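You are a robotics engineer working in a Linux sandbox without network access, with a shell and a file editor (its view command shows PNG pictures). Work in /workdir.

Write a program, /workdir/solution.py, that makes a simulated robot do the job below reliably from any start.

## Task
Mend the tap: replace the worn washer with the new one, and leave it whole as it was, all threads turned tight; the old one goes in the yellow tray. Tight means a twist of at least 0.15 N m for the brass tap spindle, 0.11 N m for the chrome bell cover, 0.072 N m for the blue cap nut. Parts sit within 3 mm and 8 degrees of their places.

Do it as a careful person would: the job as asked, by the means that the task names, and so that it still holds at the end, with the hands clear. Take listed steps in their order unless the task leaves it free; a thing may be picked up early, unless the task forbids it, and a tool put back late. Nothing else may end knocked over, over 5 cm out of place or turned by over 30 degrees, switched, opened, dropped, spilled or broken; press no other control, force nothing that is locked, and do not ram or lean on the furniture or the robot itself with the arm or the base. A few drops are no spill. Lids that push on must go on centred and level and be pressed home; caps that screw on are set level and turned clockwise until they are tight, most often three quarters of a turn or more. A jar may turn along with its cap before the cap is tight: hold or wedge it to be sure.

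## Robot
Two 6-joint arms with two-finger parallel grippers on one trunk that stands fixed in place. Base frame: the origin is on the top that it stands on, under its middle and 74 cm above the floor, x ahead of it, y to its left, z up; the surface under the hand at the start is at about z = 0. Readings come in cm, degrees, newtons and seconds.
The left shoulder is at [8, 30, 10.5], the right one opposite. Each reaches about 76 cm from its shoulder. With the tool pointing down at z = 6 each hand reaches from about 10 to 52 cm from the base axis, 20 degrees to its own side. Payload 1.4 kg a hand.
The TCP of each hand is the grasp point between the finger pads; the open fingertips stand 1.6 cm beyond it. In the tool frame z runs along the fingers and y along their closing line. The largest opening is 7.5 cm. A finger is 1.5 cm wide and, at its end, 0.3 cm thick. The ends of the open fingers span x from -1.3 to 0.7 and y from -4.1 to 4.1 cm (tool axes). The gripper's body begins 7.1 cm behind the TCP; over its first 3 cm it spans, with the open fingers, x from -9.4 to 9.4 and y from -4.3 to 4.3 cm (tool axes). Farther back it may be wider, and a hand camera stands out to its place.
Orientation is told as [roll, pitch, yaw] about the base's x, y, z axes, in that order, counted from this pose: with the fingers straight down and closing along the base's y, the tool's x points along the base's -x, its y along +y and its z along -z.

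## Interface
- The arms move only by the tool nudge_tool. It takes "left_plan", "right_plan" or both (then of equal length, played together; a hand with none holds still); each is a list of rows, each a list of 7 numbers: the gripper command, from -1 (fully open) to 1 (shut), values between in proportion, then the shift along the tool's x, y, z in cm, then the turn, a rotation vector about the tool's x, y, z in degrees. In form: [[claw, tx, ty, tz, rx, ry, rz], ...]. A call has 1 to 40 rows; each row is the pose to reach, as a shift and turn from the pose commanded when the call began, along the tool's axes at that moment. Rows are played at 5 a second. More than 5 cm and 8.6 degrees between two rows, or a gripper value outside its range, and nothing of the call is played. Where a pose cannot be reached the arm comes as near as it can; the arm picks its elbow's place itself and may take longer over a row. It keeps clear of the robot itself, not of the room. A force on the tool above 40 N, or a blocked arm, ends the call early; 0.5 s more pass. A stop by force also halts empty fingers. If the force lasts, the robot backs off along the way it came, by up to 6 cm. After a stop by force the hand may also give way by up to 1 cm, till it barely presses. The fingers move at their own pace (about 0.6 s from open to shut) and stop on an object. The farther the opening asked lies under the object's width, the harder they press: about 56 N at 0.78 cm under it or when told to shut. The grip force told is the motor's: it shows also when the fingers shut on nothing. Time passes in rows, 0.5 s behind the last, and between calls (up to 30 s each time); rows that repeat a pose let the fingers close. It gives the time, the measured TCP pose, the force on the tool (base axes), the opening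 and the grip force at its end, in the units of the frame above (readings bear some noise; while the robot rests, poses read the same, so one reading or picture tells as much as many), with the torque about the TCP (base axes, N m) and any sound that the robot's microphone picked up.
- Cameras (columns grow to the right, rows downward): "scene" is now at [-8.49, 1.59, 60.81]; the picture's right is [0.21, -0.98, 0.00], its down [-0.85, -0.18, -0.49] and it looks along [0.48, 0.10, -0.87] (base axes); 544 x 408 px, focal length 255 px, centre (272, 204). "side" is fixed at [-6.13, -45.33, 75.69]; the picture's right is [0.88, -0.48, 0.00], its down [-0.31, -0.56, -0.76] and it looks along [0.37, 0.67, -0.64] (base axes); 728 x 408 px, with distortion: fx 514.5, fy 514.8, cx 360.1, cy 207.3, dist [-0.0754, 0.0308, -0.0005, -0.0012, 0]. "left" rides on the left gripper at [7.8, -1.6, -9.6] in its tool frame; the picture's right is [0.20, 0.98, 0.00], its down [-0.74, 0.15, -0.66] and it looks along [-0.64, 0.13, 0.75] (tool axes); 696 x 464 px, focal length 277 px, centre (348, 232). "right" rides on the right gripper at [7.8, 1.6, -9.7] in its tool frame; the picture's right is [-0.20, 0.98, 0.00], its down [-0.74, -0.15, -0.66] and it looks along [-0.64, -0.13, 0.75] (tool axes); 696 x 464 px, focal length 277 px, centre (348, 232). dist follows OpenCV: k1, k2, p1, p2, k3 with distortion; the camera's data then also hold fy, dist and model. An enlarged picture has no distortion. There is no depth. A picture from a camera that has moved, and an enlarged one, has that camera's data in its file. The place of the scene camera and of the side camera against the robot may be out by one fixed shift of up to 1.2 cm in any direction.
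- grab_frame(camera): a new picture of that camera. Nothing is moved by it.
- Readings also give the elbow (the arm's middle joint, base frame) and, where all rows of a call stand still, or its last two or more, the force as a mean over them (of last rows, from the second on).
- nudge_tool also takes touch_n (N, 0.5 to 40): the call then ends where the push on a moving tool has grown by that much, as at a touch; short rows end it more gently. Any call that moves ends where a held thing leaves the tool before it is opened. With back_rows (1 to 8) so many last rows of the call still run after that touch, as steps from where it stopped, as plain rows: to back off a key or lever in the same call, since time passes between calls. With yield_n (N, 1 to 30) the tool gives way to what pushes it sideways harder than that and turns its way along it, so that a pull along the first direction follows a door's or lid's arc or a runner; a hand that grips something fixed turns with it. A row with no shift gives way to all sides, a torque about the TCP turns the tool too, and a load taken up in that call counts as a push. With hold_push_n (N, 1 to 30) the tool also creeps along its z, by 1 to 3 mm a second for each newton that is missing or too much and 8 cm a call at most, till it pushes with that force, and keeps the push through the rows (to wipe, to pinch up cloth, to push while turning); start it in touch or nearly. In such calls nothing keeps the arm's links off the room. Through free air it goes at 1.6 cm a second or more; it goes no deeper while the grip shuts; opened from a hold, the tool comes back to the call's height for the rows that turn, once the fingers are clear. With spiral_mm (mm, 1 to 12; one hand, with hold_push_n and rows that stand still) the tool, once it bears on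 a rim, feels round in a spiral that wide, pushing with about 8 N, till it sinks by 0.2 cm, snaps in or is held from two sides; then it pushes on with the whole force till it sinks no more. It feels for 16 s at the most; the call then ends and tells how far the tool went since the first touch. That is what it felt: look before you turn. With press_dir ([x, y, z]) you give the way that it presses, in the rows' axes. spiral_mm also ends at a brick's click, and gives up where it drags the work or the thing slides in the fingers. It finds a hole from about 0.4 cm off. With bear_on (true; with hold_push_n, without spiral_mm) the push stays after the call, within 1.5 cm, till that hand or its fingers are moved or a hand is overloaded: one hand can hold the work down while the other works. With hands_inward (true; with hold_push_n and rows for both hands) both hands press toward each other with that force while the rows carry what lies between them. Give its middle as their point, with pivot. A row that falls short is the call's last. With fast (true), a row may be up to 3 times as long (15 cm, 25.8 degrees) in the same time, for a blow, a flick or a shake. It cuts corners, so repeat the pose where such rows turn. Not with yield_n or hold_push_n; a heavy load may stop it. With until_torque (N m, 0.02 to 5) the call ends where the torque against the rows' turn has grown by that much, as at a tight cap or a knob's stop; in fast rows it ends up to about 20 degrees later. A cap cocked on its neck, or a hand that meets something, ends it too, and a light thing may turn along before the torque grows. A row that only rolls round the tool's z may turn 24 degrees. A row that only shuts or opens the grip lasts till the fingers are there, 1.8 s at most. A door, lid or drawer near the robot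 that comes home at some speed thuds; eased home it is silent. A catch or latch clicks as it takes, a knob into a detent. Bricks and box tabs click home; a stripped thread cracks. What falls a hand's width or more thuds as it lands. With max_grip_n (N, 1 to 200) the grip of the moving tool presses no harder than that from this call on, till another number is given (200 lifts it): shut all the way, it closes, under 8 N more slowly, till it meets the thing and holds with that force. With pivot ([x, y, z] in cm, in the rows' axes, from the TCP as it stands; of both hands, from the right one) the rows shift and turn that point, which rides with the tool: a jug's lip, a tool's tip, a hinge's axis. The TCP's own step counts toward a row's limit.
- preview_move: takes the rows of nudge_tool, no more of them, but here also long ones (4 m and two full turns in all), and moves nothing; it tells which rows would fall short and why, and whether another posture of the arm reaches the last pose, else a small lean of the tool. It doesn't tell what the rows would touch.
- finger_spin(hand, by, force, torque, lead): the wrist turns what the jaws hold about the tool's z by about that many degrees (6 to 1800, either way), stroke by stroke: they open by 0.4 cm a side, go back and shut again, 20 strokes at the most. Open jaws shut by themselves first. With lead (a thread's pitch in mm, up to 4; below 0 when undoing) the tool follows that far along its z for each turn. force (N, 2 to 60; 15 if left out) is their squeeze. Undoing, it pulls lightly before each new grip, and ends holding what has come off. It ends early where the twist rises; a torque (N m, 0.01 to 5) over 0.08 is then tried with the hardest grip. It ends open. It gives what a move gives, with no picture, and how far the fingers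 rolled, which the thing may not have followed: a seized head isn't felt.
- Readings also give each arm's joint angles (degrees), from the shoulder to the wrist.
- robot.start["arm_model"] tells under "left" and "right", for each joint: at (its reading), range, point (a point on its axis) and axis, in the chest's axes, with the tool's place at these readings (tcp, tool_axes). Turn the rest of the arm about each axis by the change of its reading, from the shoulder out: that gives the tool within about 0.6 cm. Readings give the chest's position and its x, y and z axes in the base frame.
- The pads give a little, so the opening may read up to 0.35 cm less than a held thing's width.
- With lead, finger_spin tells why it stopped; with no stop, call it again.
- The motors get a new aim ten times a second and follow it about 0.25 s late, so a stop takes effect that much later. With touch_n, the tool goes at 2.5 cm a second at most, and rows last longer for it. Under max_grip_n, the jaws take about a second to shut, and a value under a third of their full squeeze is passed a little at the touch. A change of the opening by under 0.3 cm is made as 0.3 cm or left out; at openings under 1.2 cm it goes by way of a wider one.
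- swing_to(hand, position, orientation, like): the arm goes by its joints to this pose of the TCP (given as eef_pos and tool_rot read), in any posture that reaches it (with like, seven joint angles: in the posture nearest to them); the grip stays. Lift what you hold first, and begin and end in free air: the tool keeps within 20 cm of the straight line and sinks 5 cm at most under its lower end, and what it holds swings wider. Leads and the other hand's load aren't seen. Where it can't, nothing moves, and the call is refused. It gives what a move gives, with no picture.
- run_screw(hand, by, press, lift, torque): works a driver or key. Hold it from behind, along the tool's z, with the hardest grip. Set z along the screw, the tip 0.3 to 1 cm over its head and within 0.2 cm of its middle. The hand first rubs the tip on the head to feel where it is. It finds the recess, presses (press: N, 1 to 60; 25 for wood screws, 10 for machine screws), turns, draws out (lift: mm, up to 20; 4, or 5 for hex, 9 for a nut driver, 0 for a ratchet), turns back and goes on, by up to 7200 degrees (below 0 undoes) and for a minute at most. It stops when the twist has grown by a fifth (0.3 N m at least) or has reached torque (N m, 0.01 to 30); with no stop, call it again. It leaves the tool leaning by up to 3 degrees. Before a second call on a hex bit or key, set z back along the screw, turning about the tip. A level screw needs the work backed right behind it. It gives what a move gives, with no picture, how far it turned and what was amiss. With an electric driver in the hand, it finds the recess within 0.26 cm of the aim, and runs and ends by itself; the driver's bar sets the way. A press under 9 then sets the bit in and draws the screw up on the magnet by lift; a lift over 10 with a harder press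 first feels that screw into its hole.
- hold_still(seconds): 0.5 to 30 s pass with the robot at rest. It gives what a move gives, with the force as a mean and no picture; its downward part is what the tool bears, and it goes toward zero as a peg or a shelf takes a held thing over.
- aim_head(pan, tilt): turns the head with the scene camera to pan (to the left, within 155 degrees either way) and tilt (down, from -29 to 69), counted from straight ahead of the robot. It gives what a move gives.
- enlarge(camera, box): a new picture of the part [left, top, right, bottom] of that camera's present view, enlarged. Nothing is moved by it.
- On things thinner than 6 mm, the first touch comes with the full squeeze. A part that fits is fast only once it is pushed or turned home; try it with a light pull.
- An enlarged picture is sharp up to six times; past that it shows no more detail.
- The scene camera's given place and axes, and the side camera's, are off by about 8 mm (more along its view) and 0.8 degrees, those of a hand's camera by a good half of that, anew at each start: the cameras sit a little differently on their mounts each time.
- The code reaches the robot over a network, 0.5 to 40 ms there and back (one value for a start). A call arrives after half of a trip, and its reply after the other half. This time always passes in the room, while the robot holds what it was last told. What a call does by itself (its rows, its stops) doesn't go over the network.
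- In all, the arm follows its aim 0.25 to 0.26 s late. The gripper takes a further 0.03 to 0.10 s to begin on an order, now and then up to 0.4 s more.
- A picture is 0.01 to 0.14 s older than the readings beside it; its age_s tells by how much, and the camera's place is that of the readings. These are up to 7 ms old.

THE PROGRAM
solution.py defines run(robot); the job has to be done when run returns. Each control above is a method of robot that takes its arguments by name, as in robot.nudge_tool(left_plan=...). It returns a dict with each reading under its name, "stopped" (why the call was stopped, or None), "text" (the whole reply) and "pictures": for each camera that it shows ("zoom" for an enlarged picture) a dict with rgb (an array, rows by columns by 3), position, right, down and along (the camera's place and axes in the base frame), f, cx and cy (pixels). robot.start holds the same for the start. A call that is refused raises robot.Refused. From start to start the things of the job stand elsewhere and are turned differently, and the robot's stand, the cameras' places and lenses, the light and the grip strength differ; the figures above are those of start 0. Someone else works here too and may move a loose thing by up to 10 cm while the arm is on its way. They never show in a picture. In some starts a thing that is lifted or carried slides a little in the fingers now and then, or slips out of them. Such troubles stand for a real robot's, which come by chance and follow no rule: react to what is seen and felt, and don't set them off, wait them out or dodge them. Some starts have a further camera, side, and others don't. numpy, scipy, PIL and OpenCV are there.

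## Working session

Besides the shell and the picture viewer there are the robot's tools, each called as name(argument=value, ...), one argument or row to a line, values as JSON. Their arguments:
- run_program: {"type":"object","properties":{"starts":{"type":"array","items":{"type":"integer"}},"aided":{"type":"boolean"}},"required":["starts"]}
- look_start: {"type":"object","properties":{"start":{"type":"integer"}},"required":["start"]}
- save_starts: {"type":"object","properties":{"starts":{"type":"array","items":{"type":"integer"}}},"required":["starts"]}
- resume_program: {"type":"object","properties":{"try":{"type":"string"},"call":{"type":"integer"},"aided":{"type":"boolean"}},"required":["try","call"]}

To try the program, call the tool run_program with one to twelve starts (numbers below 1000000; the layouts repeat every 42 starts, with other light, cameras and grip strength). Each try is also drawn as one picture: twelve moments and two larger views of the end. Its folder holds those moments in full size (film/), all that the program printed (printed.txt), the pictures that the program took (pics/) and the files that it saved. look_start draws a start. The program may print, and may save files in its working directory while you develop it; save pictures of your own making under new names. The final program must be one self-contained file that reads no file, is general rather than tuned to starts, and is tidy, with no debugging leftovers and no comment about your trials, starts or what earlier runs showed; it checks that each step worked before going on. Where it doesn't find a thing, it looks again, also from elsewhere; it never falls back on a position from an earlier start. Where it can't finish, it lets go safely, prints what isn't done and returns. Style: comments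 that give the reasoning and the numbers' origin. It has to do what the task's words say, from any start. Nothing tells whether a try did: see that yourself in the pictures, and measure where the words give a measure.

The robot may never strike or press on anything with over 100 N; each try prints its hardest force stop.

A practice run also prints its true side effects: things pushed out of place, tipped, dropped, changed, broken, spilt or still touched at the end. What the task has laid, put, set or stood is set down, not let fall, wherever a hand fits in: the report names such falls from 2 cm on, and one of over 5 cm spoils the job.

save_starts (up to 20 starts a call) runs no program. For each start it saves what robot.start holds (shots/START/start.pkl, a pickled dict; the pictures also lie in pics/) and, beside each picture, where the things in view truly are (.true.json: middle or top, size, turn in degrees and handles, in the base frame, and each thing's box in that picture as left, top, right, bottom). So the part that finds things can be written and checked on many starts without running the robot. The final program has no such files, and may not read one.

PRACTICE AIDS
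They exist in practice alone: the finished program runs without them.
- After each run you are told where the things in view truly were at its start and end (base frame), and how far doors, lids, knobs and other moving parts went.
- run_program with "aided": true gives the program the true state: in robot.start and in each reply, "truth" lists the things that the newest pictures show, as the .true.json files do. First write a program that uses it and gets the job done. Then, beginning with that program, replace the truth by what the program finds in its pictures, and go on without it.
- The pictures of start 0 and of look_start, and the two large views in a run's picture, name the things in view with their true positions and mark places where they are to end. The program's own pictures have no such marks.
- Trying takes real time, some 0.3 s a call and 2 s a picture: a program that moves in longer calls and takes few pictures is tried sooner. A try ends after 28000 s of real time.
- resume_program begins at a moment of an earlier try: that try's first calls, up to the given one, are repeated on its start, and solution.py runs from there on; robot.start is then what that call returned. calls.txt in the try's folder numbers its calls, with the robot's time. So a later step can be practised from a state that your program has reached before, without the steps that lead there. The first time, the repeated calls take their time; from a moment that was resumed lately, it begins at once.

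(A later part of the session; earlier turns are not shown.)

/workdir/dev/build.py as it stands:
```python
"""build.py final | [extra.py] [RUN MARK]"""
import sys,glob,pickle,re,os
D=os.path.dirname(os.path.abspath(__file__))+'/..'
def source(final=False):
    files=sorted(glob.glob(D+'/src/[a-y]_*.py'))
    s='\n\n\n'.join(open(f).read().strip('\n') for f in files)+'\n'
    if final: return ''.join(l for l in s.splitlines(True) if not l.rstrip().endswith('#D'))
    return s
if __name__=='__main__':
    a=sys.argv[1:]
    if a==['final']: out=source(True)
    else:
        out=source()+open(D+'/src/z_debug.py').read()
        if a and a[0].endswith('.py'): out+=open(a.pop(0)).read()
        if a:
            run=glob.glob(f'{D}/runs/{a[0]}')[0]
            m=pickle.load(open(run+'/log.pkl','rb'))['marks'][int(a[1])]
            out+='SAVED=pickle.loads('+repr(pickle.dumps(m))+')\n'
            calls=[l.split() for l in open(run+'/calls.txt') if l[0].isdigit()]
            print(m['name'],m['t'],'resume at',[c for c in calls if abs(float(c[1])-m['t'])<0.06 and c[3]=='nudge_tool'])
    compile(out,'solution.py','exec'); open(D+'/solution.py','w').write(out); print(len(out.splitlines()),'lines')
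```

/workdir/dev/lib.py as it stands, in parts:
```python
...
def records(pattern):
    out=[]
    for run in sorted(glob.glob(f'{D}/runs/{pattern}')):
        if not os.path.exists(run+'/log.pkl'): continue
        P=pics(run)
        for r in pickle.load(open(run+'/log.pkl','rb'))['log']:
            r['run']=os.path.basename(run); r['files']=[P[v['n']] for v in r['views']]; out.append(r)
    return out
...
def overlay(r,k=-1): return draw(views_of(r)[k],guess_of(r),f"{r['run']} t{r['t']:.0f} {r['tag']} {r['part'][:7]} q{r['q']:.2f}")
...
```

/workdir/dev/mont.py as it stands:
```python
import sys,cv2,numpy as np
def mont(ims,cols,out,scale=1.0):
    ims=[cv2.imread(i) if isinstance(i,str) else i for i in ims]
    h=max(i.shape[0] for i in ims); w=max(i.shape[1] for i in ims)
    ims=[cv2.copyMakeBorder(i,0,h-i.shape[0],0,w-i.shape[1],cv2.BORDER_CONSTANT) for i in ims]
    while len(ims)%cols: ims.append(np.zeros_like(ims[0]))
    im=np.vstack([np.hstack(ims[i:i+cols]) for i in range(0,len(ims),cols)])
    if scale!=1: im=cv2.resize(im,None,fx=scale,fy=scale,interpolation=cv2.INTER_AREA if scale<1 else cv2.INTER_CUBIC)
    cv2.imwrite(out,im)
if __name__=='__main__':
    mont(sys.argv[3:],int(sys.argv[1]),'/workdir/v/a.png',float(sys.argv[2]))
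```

View /workdir/v/a.png

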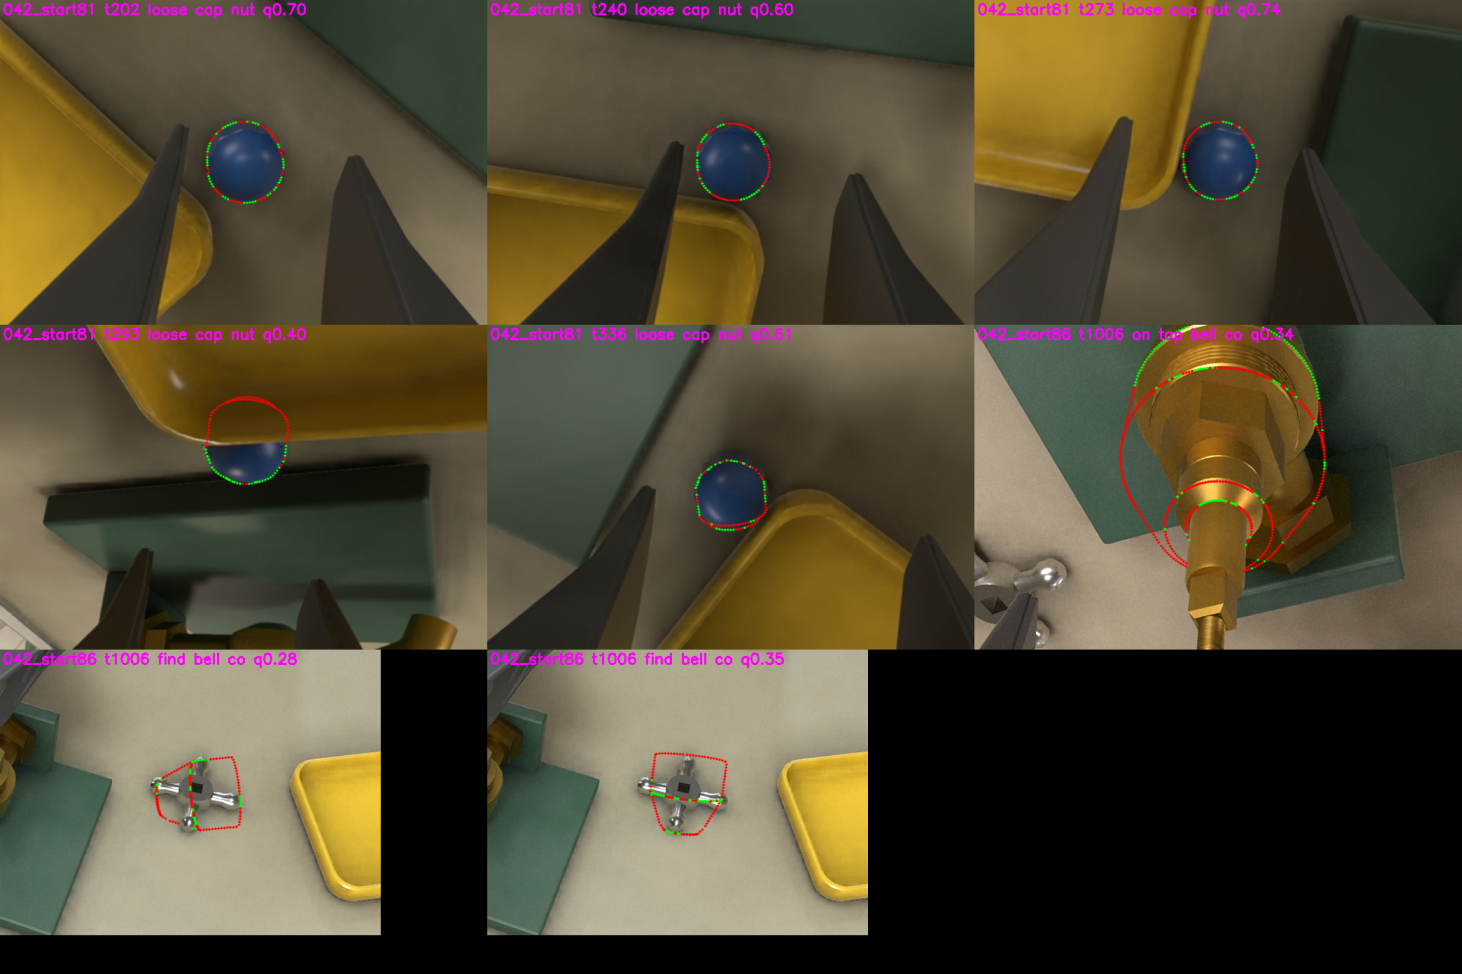

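```bash
cd /workdir; grep suspects runs/042_start86/out.txt | tail -12 | sed 's/array//g' | cut -c1-200; awk '$1>1000' runs/042_start86/out.txt | grep "find" | awk '$6>0.48' | cut -c1-100; python3 - <<'E'
import sys; sys.path.insert(0,'/workdir/dev')
from lib import *
R=[r for r in records('042_start86') if r['t']>1000]
ims=[cv2.imread(r['files'][0]+'.png') for r in R if r['tag']=='suspects'][:3]+[overlay(r) for r in R if r['tag']=='find' and r['q']>0.49][:6]
mont(ims,3,D+'/v/a.png',0.8)
E
```

```text
  22.0 suspects new washer scene [(([30.81, 36.78]), 8.8)]
 191.5 suspects cap nut scene [(([18.73, 32.06]), 15.8)]
 320.0 suspects cap nut scene [(([30.92, 19.86]), 44.6)]
 731.4 suspects handle scene [(([39.11, 27.36]), 27.5), (([31.31, 17.96]), 15.2), (([26.91, 30.96]), 10.5), (([47.51, 10.16]), 5.9), (([11.11, 24.76]), 5.9)]
 855.1 suspects handle scene [(([38.96, 27.91]), 29.5), (([32.36, 22.31]), 22.7), (([26.96, 30.91]), 12.0), (([31.76, 30.51]), 9.5), (([11.16, 24.71]), 6.1)]
1006.4 suspects bell cover scene [(([37.08, -1.7 ]), 21.8), (([38.68, 26.9 ]), 20.4), (([6.28, 6.5 ]), 10.5), (([23.88,  5.9 ]), 10.2), (([46.08,  9.9 ]), 8.8)]
1006.4 suspects bell cover left [(([36.28, -0.7 ]), 18.8), (([37.88,  4.7 ]), 10.2), (([34.48, 20.7 ]), 9.3), (([52.68,  2.3 ]), 7.8), (([52.68,  7.3 ]), 7.7)]
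1103.1 suspects bell cover scene [(([37.28, -1.7 ]), 21.7), (([24.08,  5.3 ]), 10.6), (([6.28, 6.5 ]), 10.4), (([24.68, 16.3 ]), 8.6), (([27.48, 29.9 ]), 7.4)]
1103.1 suspects bell cover left [(([40.48, 13.3 ]), 19.9), (([35.48, -0.5 ]), 11.0), (([26.88, 19.9 ]), 10.7), (([31.88,  3.7 ]), 9.1), (([52.68, -3.7 ]), 8.3)]
1191.7 suspects bell cover scene [(([32.48,  1.1 ]), 30.0), (([35.48,  4.7 ]), 28.3), (([20.08, 22.1 ]), 21.2), (([25.88, -2.5 ]), 16.3), (([40.08, -6.7 ]), 13.2)]
1006.4 find bell cover q 0.52 [ 0.66 -0.43  0.04 -0.    7.24  7.79]
1006.4 find bell cover q 0.51 [-1.02  0.3  -0.01 -0.   -0.21 -4.63]
1103.1 find bell cover q 0.51 [-1.02  0.3  -0.01 -0.   -0.2  -4.58]
```

View /workdir/v/a.png

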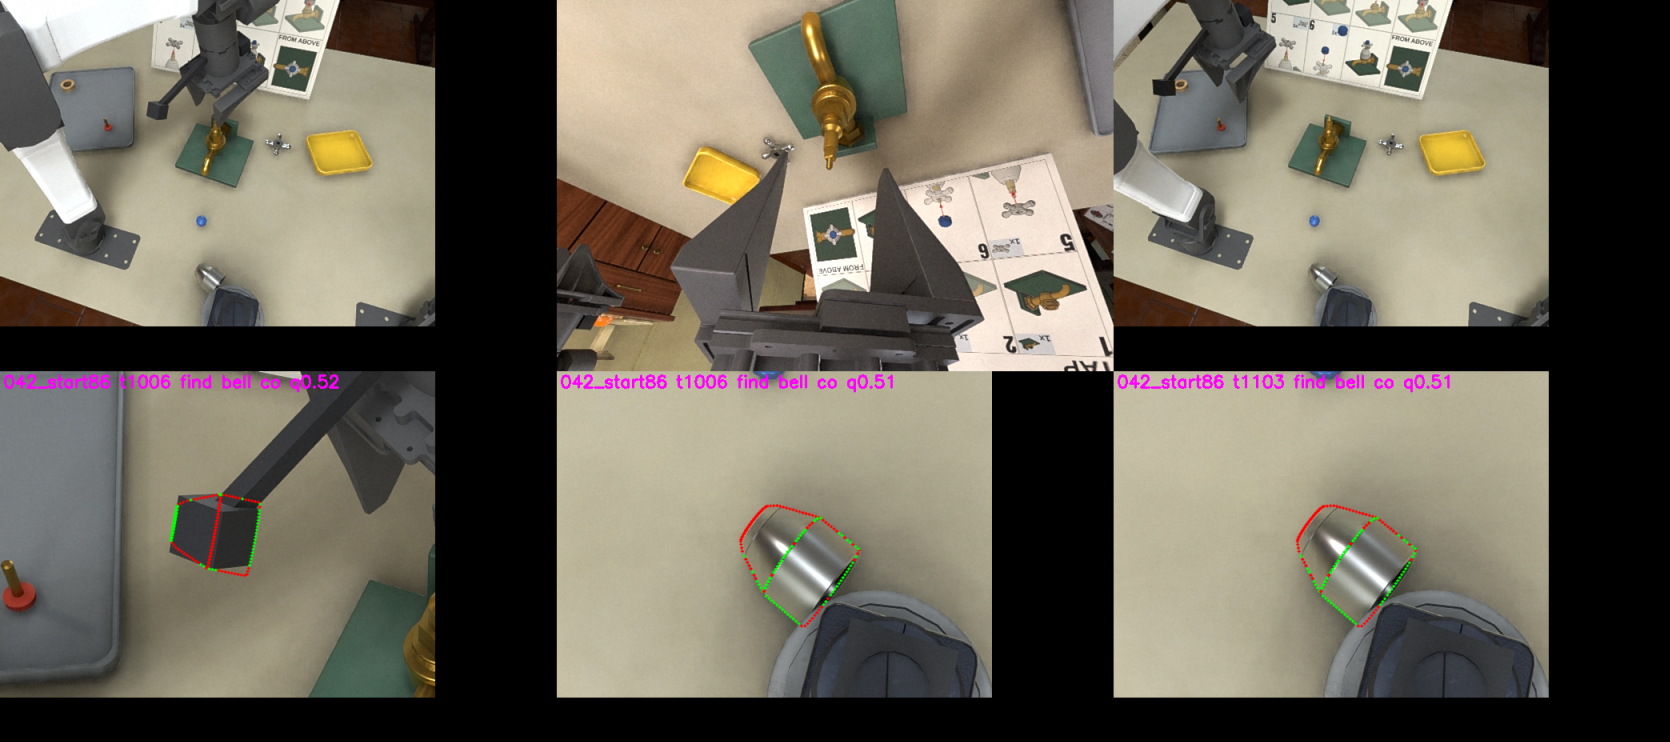

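```bash
cd /workdir && ls && wc -l src/*
```

```text
dev
pics
runs
shots
solution.py
src
start0
v
  130 src/a_geometry.py
  163 src/b_shapes.py
  268 src/c_vision.py
  175 src/d_arm.py
  438 src/e_world.py
  549 src/f_job.py
  100 src/z_debug.py
 1823 total
```

```bash
cd /workdir && cat src/a_geometry.py src/b_shapes.py
```

```text
"""Mends the tap with the left arm: cap nut, handle, bell and spindle come off and wait on the
table, the worn washer goes into the yellow tray, and all is put together again round the new one.

The readings are degrees out, and the parts fit within a millimetre or two. So the arm is first
calibrated against the tap, and every fine move is steered by a picture of the hand camera that shows
both the part and the place where it goes. Units: cm, degrees, N and N m. Poses are 4 x 4 matrices.
"""
from dataclasses import dataclass

import cv2
import numpy as np
from scipy.optimize import least_squares
from scipy.spatial import cKDTree


class Mishap(Exception):
    """A step went wrong; it may be tried again."""


class TapMoved(Mishap):
    """The tap has to be found anew."""


class GiveUp(Exception):
    """The job cannot be finished."""


# ---------------------------------------------------------------------------------------- geometry

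Z = np.array([0.0, 0.0, 1.0])
DOWN = np.diag([-1.0, 1.0, -1.0])  # the tool's axes at roll = pitch = yaw = 0


def unit(v):
    return v / np.maximum(np.linalg.norm(v, axis=-1, keepdims=True), 1e-12)


def wrap(angle, period=360.0):
    return (angle + period / 2) % period - period / 2


def ramp(x, zero, one):
    return np.clip((x - zero) / (one - zero), 0, 1)


def rot(v):
    return cv2.Rodrigues(np.radians(np.asarray(v, float)))[0]


def rotvec(R):
    v = 0.5 * np.array([R[2, 1] - R[1, 2], R[0, 2] - R[2, 0], R[1, 0] - R[0, 1]])
    return unit(v) * np.degrees(np.arctan2(np.linalg.norm(v), 0.5 * (np.trace(R) - 1)))


def from_axes(axes):
    """The rotation nearest to three axes, which come rounded."""
    u, _, vt = np.linalg.svd(np.array(axes, float).T)
    return u @ vt


def heading(yaw):
    return rot(yaw * Z)[:, 0]


def frame(p=(0, 0, 0), R=np.eye(3)):
    T = np.eye(4)
    T[:3, :3], T[:3, 3] = R, p
    return T


def upright(p=(0, 0, 0), yaw=0.0):
    return frame(p, rot(yaw * Z))


def inverse(T):
    return frame(-T[:3, :3].T @ T[:3, 3], T[:3, :3].T)


def apply(T, points):
    return np.asarray(points, float) @ T[:3, :3].T + T[:3, 3]


def raised(T, by):
    return frame(by * Z) @ T


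def turned(T, centre, by):
    """T turned about the plumb line through centre."""
    return upright(centre, by) @ frame(-centre) @ T


def gap(A, B):
    """Shift and turn that take pose B to pose A, in base axes."""
    return np.r_[A[:3, 3] - B[:3, 3], rotvec(A[:3, :3] @ B[:3, :3].T)]


def plus(T, d):
    return frame(T[:3, 3] + d[:3], rot(d[3:]) @ T[:3, :3])


def yaw_of(T):
    return np.degrees(np.arctan2(-T[0, 1], T[1, 1]))


def tilt_of(T):
    return np.degrees(np.arccos(np.clip(T[2, 2], -1, 1)))


def slope_of(T):
    """The yaw toward which the axis tilts."""
    return np.degrees(np.arctan2(T[1, 2], T[0, 2]))


def tipped(T, centre, by, toward):
    """T tipped about centre, its top going toward that yaw."""
    return frame(centre, rot(by * heading(toward + 90))) @ frame(-centre) @ T


def lies(T):
    return 45 < tilt_of(T) < 150


def inverted(T):
    return tilt_of(T) >= 150


def grid(xs, ys, zs):
    return np.stack(np.meshgrid(xs, ys, zs), axis=-1)


# ------------------------------------------------------------------------------------------ shapes
# A solid is a stack of rings of corners: an array of rings x corners x 3.

def lathe(*profile, sides=40, turn=0.0, lobes=0.0):
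    """Solid from (radius, z) pairs, with ten lobes of that height round it."""
    a = np.radians(turn + np.arange(sides) * 360.0 / sides)
    bulge = lobes * np.cos(10 * a)
    return np.array([np.c_[(r + bulge) * np.cos(a), (r + bulge) * np.sin(a), np.full(sides, z)] for r, z in profile])


def loft(*rings):
    """Stack of rectangles, each (x0, x1, y0, y1, z)."""
    return np.array([[[x0, y0, z], [x1, y0, z], [x1, y1, z], [x0, y1, z]] for x0, x1, y0, y1, z in rings], float)


def block(x0, x1, y0, y1, z0, z1):
    return loft((x0, x1, y0, y1, z0), (x0, x1, y0, y1, z1))


def slab(x0, x1, y0, y1, z0, z1, r):
    """Block with its edges rounded by r."""
    a = np.radians(np.add.outer([180, 270, 0, 90], [0, 30, 60, 90]))
    x, y = np.array([[x0 + r, x1 - r, x1 - r, x0 + r], [y0 + r, y0 + r, y1 - r, y1 - r]])[:, :, None]
    return np.array([np.c_[(x + s * np.cos(a)).ravel(), (y + s * np.sin(a)).ravel(), np.full(16, z)]
                     for s, z in ((0.4 * r, z0), (r, z0 + 0.6 * r), (r, z1 - 0.6 * r), (0.4 * r, z1))])


def level(solid, yaw, z):
    """The solid with its axis laid level, pointing to yaw, at height z."""
    return apply(frame(z * Z, rot(yaw * Z) @ rot([0, 90, 0])), solid)


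def spout(radius, z, straight, bend):
    ring = lathe((radius, 0), sides=24)[0] @ rot([90, 0, 0]).T
    curve = [apply(frame([0, -straight, z - bend], rot([a, 0, 0])), ring + bend * Z) for a in np.linspace(0, 80, 7)]
    return np.array([ring + [0, -1.5, z]] + curve)


def line(colour, r, z, **options):
    return colour, lathe((r, z - 0.001), (r, z + 0.001), **options), 'line'


class Shape:
    """Edges and convex hulls of a thing made of pieces (colour, solid, kind).

    Kinds: 'round' shows its outline only, 'sharp' its creases too; a 'line' is a rim drawn on another piece.
    """

    def __init__(self, *pieces):
        rows, self.hulls = [], []
        for colour, V, kind in pieces:
            after = np.roll(V, -1, axis=1)
            side = unit(np.cross(after[1:] - V[:-1], V[1:] - after[:-1]))
            middle = V.mean(1, keepdims=True)
            up = unit(np.cross(V - middle, after - middle).sum(1, keepdims=True)).repeat(V.shape[1], axis=1)
            faces = np.concatenate([-up[:1], side, up[-1:]])
            tags = [COLOURS.index(colour), kind == 'line', kind != 'round']
            for edges in ((V, after, faces[:-1], faces[1:]), (V[:-1], V[1:], np.roll(side, 1, axis=1), side)):
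                edges = np.concatenate(edges, axis=2).reshape(-1, 12)
                rows.append(np.c_[edges, np.tile(tags, (len(edges), 1))])
            for k in range(0 if kind == 'line' else len(V) - 1):
                normals, corners = np.vstack([side[k], -up[k, 0], up[k + 1, 0]]), V[k:k + 2].reshape(-1, 3)
                centre = corners.mean(0)
                self.hulls.append((normals, (corners @ normals.T).max(0), centre,
                                   np.linalg.norm(corners - centre, axis=1).max()))
        e = np.vstack(rows)
        self.a, self.b, self.n1, self.n2 = e[:, 0:3], e[:, 3:6], e[:, 6:9], e[:, 9:12]
        self.colour, self.line = e[:, 12].astype(int), e[:, 13] > 0
        self.crease = (e[:, 14] > 0) & ((self.n1 * self.n2).sum(1) < 0.85)
        self.height, self.size = self.a[:, 2].max(), np.ptp(self.a, axis=0).max()
        self.middle = self.height / 2 * Z
        wire = np.vstack([self.a + t * (self.b - self.a) for t in np.linspace(0, 1, 40)])
        self.cloud = wire[np.unique(np.round(wire / 0.4), axis=0, return_index=True)[1]]
        radii = np.hypot(*self.a[:, :2].T)
        self.belly = self.a[radii > 0.97 * radii.max(), 2].mean() * Z  # where it is thickest

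    def hides(self, eye, points):
        """Which points have this thing between them and the eye (all in its own frame)."""
        length = np.linalg.norm(eye - points, axis=1)
        ray = (eye - points) / length[:, None]
        hidden = np.zeros(len(points), bool)
        for normals, bounds, centre, radius in self.hulls:
            near = np.flatnonzero(~hidden & (np.linalg.norm(np.cross(centre - points, ray), axis=1) < radius))
            rate, room = ray[near] @ normals.T, bounds - 0.004 - points[near] @ normals.T
            t = room / np.where(np.abs(rate) < 1e-9, 1e-9, rate)
            enter = np.where(rate < 0, t, 0).max(1, initial=0)
            leave = np.minimum(np.where(rate >= 0, t, np.inf).min(1, initial=np.inf), length[near])
            hidden[near] = leave > np.maximum(enter, 0.04)  # a point on the surface doesn't hide itself
        return hidden

    def edges(self, eye, spacing):
        """Points on the outline and the facing creases, spacing radians apart as seen from the eye."""
        front1, front2 = ((n * (eye - self.a)).sum(1) > 0 for n in (self.n1, self.n2))
        shown = np.flatnonzero((front1 != front2) | (front1 & front2 & self.crease))
        lengths = np.linalg.norm(unit(self.a[shown] - eye) - unit(self.b[shown] - eye), axis=1) / spacing
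        ends = np.cumsum(lengths)
        marks = np.arange(0.5, lengths.sum())
        k = np.searchsorted(ends, marks)
        i, t = shown[k], 1 - (ends[k] - marks) / lengths[k]
        self.last = i, t  #D
        along = self.b[i] - self.a[i]
        outline = (front1 != front2)[i] & ~self.line[i]
        return self.a[i] + along * t[:, None], unit(along), self.n1[i] + self.n2[i], outline, self.colour[i]


COLOURS = ['green', 'brass', 'blue', 'red', 'dark', 'chrome', 'paper']

# The things' sizes, measured by fitting these models to close-up pictures. Each stands on its origin,
# with z along its axis; the holder's origin is on the table under the tap's axis, the spout toward -y.
HOLDER = Shape(
    ('green', slab(-6.98, 6.98, -5.99, 6.47, 0.22, 1.35, 0.19), 'round'),
    ('green', slab(-2.98, 2.98, 5.31, 6.27, 0.5, 6.58, 0.19), 'round'),
    ('brass', lathe((1.16, 2.82), (1.62, 3.43), (1.95, 5.72)), 'round'),
    ('brass', lathe((2.15, 5.72), (2.15, 6.17), (2.10, 6.22)), 'round'),
    ('brass', lathe((1.77, 6.1), (1.77, 6.89), (1.69, 7.1)), 'round'),
    line('brass', 1.69, 7.1), line('brass', 1.18, 7.1),
    ('brass', spout(0.82, 4.21, 4.15, 1.94), 'round'),
    ('brass', level(lathe((1.03, 1.5), (1.03, 4.87), sides=24), 90, 4.21), 'round'),
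    ('brass', level(lathe((2.08, 4.87), (2.08, 5.31), sides=6), 90, 4.21), 'round'))
CAP = Shape(
    ('blue', lathe((0.77, 0), (0.77, 0.25)), 'round'),
    ('blue', lathe((1.01, 0.25), (1.01, 1.08), (0.93, 1.23), (0.86, 1.38), (0.65, 1.52), (0.5, 1.63), (0.1, 1.8)), 'round'))
# The cap nut's outline is much the same from all sides: it takes its rims and its bore to tell how it rests.
CAP_RIMS = Shape(
    ('blue', lathe((0.72, 0), (0.72, 0.31)), 'sharp'), line('blue', 0.39, 0),
    ('blue', lathe((1.005, 0.31), (1.005, 1.14), sides=60, lobes=0.045), 'sharp'),
    ('blue', lathe((0.99, 1.14), (0.96, 1.29), (0.86, 1.43), (0.7, 1.55), (0.5, 1.64), (0.26, 1.7), (0.05, 1.72)), 'round'))
HANDLE = Shape(
    ('chrome', lathe((1.05, 0), (1.14, 0.09), (1.14, 1.11), (1.05, 1.2)), 'round'),
    line('chrome', 0.54, 1.2, sides=4, turn=45),
    *[('chrome', level(lathe((0.43, 0.9), (0.38, 1.80), (0.55, 2.22), (0.55, 2.59), (0.31, 2.9), sides=16),
                       yaw, 0.6), 'round') for yaw in (0, 90, 180, 270)])
BELL = Shape(
    ('chrome', lathe((2.21, 0), (2.22, 2.34), (1.41, 4.30), (1.08, 4.7)), 'round'),
    line('chrome', 2.22, 2.34), line('chrome', 1.08, 4.7), line('chrome', 0.66, 4.7))
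SPINDLE = Shape(
    ('brass', lathe((0.85, 0), (0.85, 0.64)), 'sharp'),
    ('brass', lathe((1.386, 0.64), (1.386, 2.08), sides=6, turn=30), 'sharp'),
    ('brass', lathe((0.89, 2.08), (0.89, 3.48), (0.56, 3.78), (0.56, 5.68)), 'round'),
    ('brass', lathe((0.22, 6.69), (0.22, 7.52), (0.16, 7.6), sides=24), 'round'))
# The spindle's square is kept apart, as the hexagon doesn't tell its turn.
SQUARE = Shape(('brass', lathe((0.502, 5.68), (0.502, 6.58), (0.35, 6.69), sides=4, turn=45), 'sharp'))
# The washers' polished stems mirror what is round them, as chrome does.
STEM = ('chrome', lathe((0.35, 0.43), (0.35, 3.25), (0.23, 3.39), sides=24), 'round'), line('chrome', 0.23, 3.39)
NEW = Shape(('red', lathe((0.962, 0), (0.962, 0.43)), 'sharp'), *STEM)
WORN = Shape(('dark', lathe((0.94, 0), (0.94, 0.43)), 'round'), *STEM)
# The leaflet leans back from the middle of its foot; the green is its drawing of the plate from above.
EASEL = frame(R=rot([0, 30, 0]))
LEAFLET = Shape(('paper', apply(EASEL, loft(*[(0, 0.3, -21, 21, z) for z in np.linspace(0, 30.2, 12)])), 'round'),
                ('green', apply(EASEL, block(-0.05, 0, -19.3, -11.4, 2.05, 11.0)), 'round'))

# A finger in tool axes, its pad at y = 0: (x0, x1, thickness, z) from the root to the tip.
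FINGER = [(-4.6, 1.2, 3.6, -7.0), (-3.3, 0.75, 1.62, -3.6), (-2.85, 0.71, 1.11, -2.4), (-2.26, 0.64, 0.73, -1.2),
          (-1.73, 0.66, 0.51, 0.0), (-0.55, 0.68, 0.25, 1.3), (-0.33, 0.54, 0.17, 1.4)]
FINGERS = [Shape(('dark', loft(*[(x0, x1, min(0, side * t), max(0, side * t), z) for x0, x1, t, z in FINGER]), 'round'))
           for side in (1, -1)]
PALM = Shape(('dark', block(-4, 2.2, -5, 5, -9, -7), 'round'))
ROOTS = Shape(('dark', block(-6, 1.6, -9, 9, -7.5, -3.3), 'round'))  # masks all but the fingers' ends
LINK = Shape(('dark', lathe((4.2, -3.5), (4.2, 3.5), sides=8), 'round'))  # a stretch of the arm
# The gripper's plate, its motor, the wrist, and the camera on its bracket, for keeping clear of things.
BODY = np.vstack([grid(np.linspace(x0, x1, 11), np.linspace(y0, y1, 7), zs).reshape(-1, 3) for x0, x1, y0, y1, zs in (
    (-6, 1, -4.6, 4.6, [-5.2]), (-9.5, 4, -4.6, 4.6, [-7, -9]), (-3.5, 3.5, -3.5, 3.5, [-12]),
    (-6, 6, -6, 6, [-16, -21]), (4, 9.5, -3.5, 1, [-7.8, -11]))])
```

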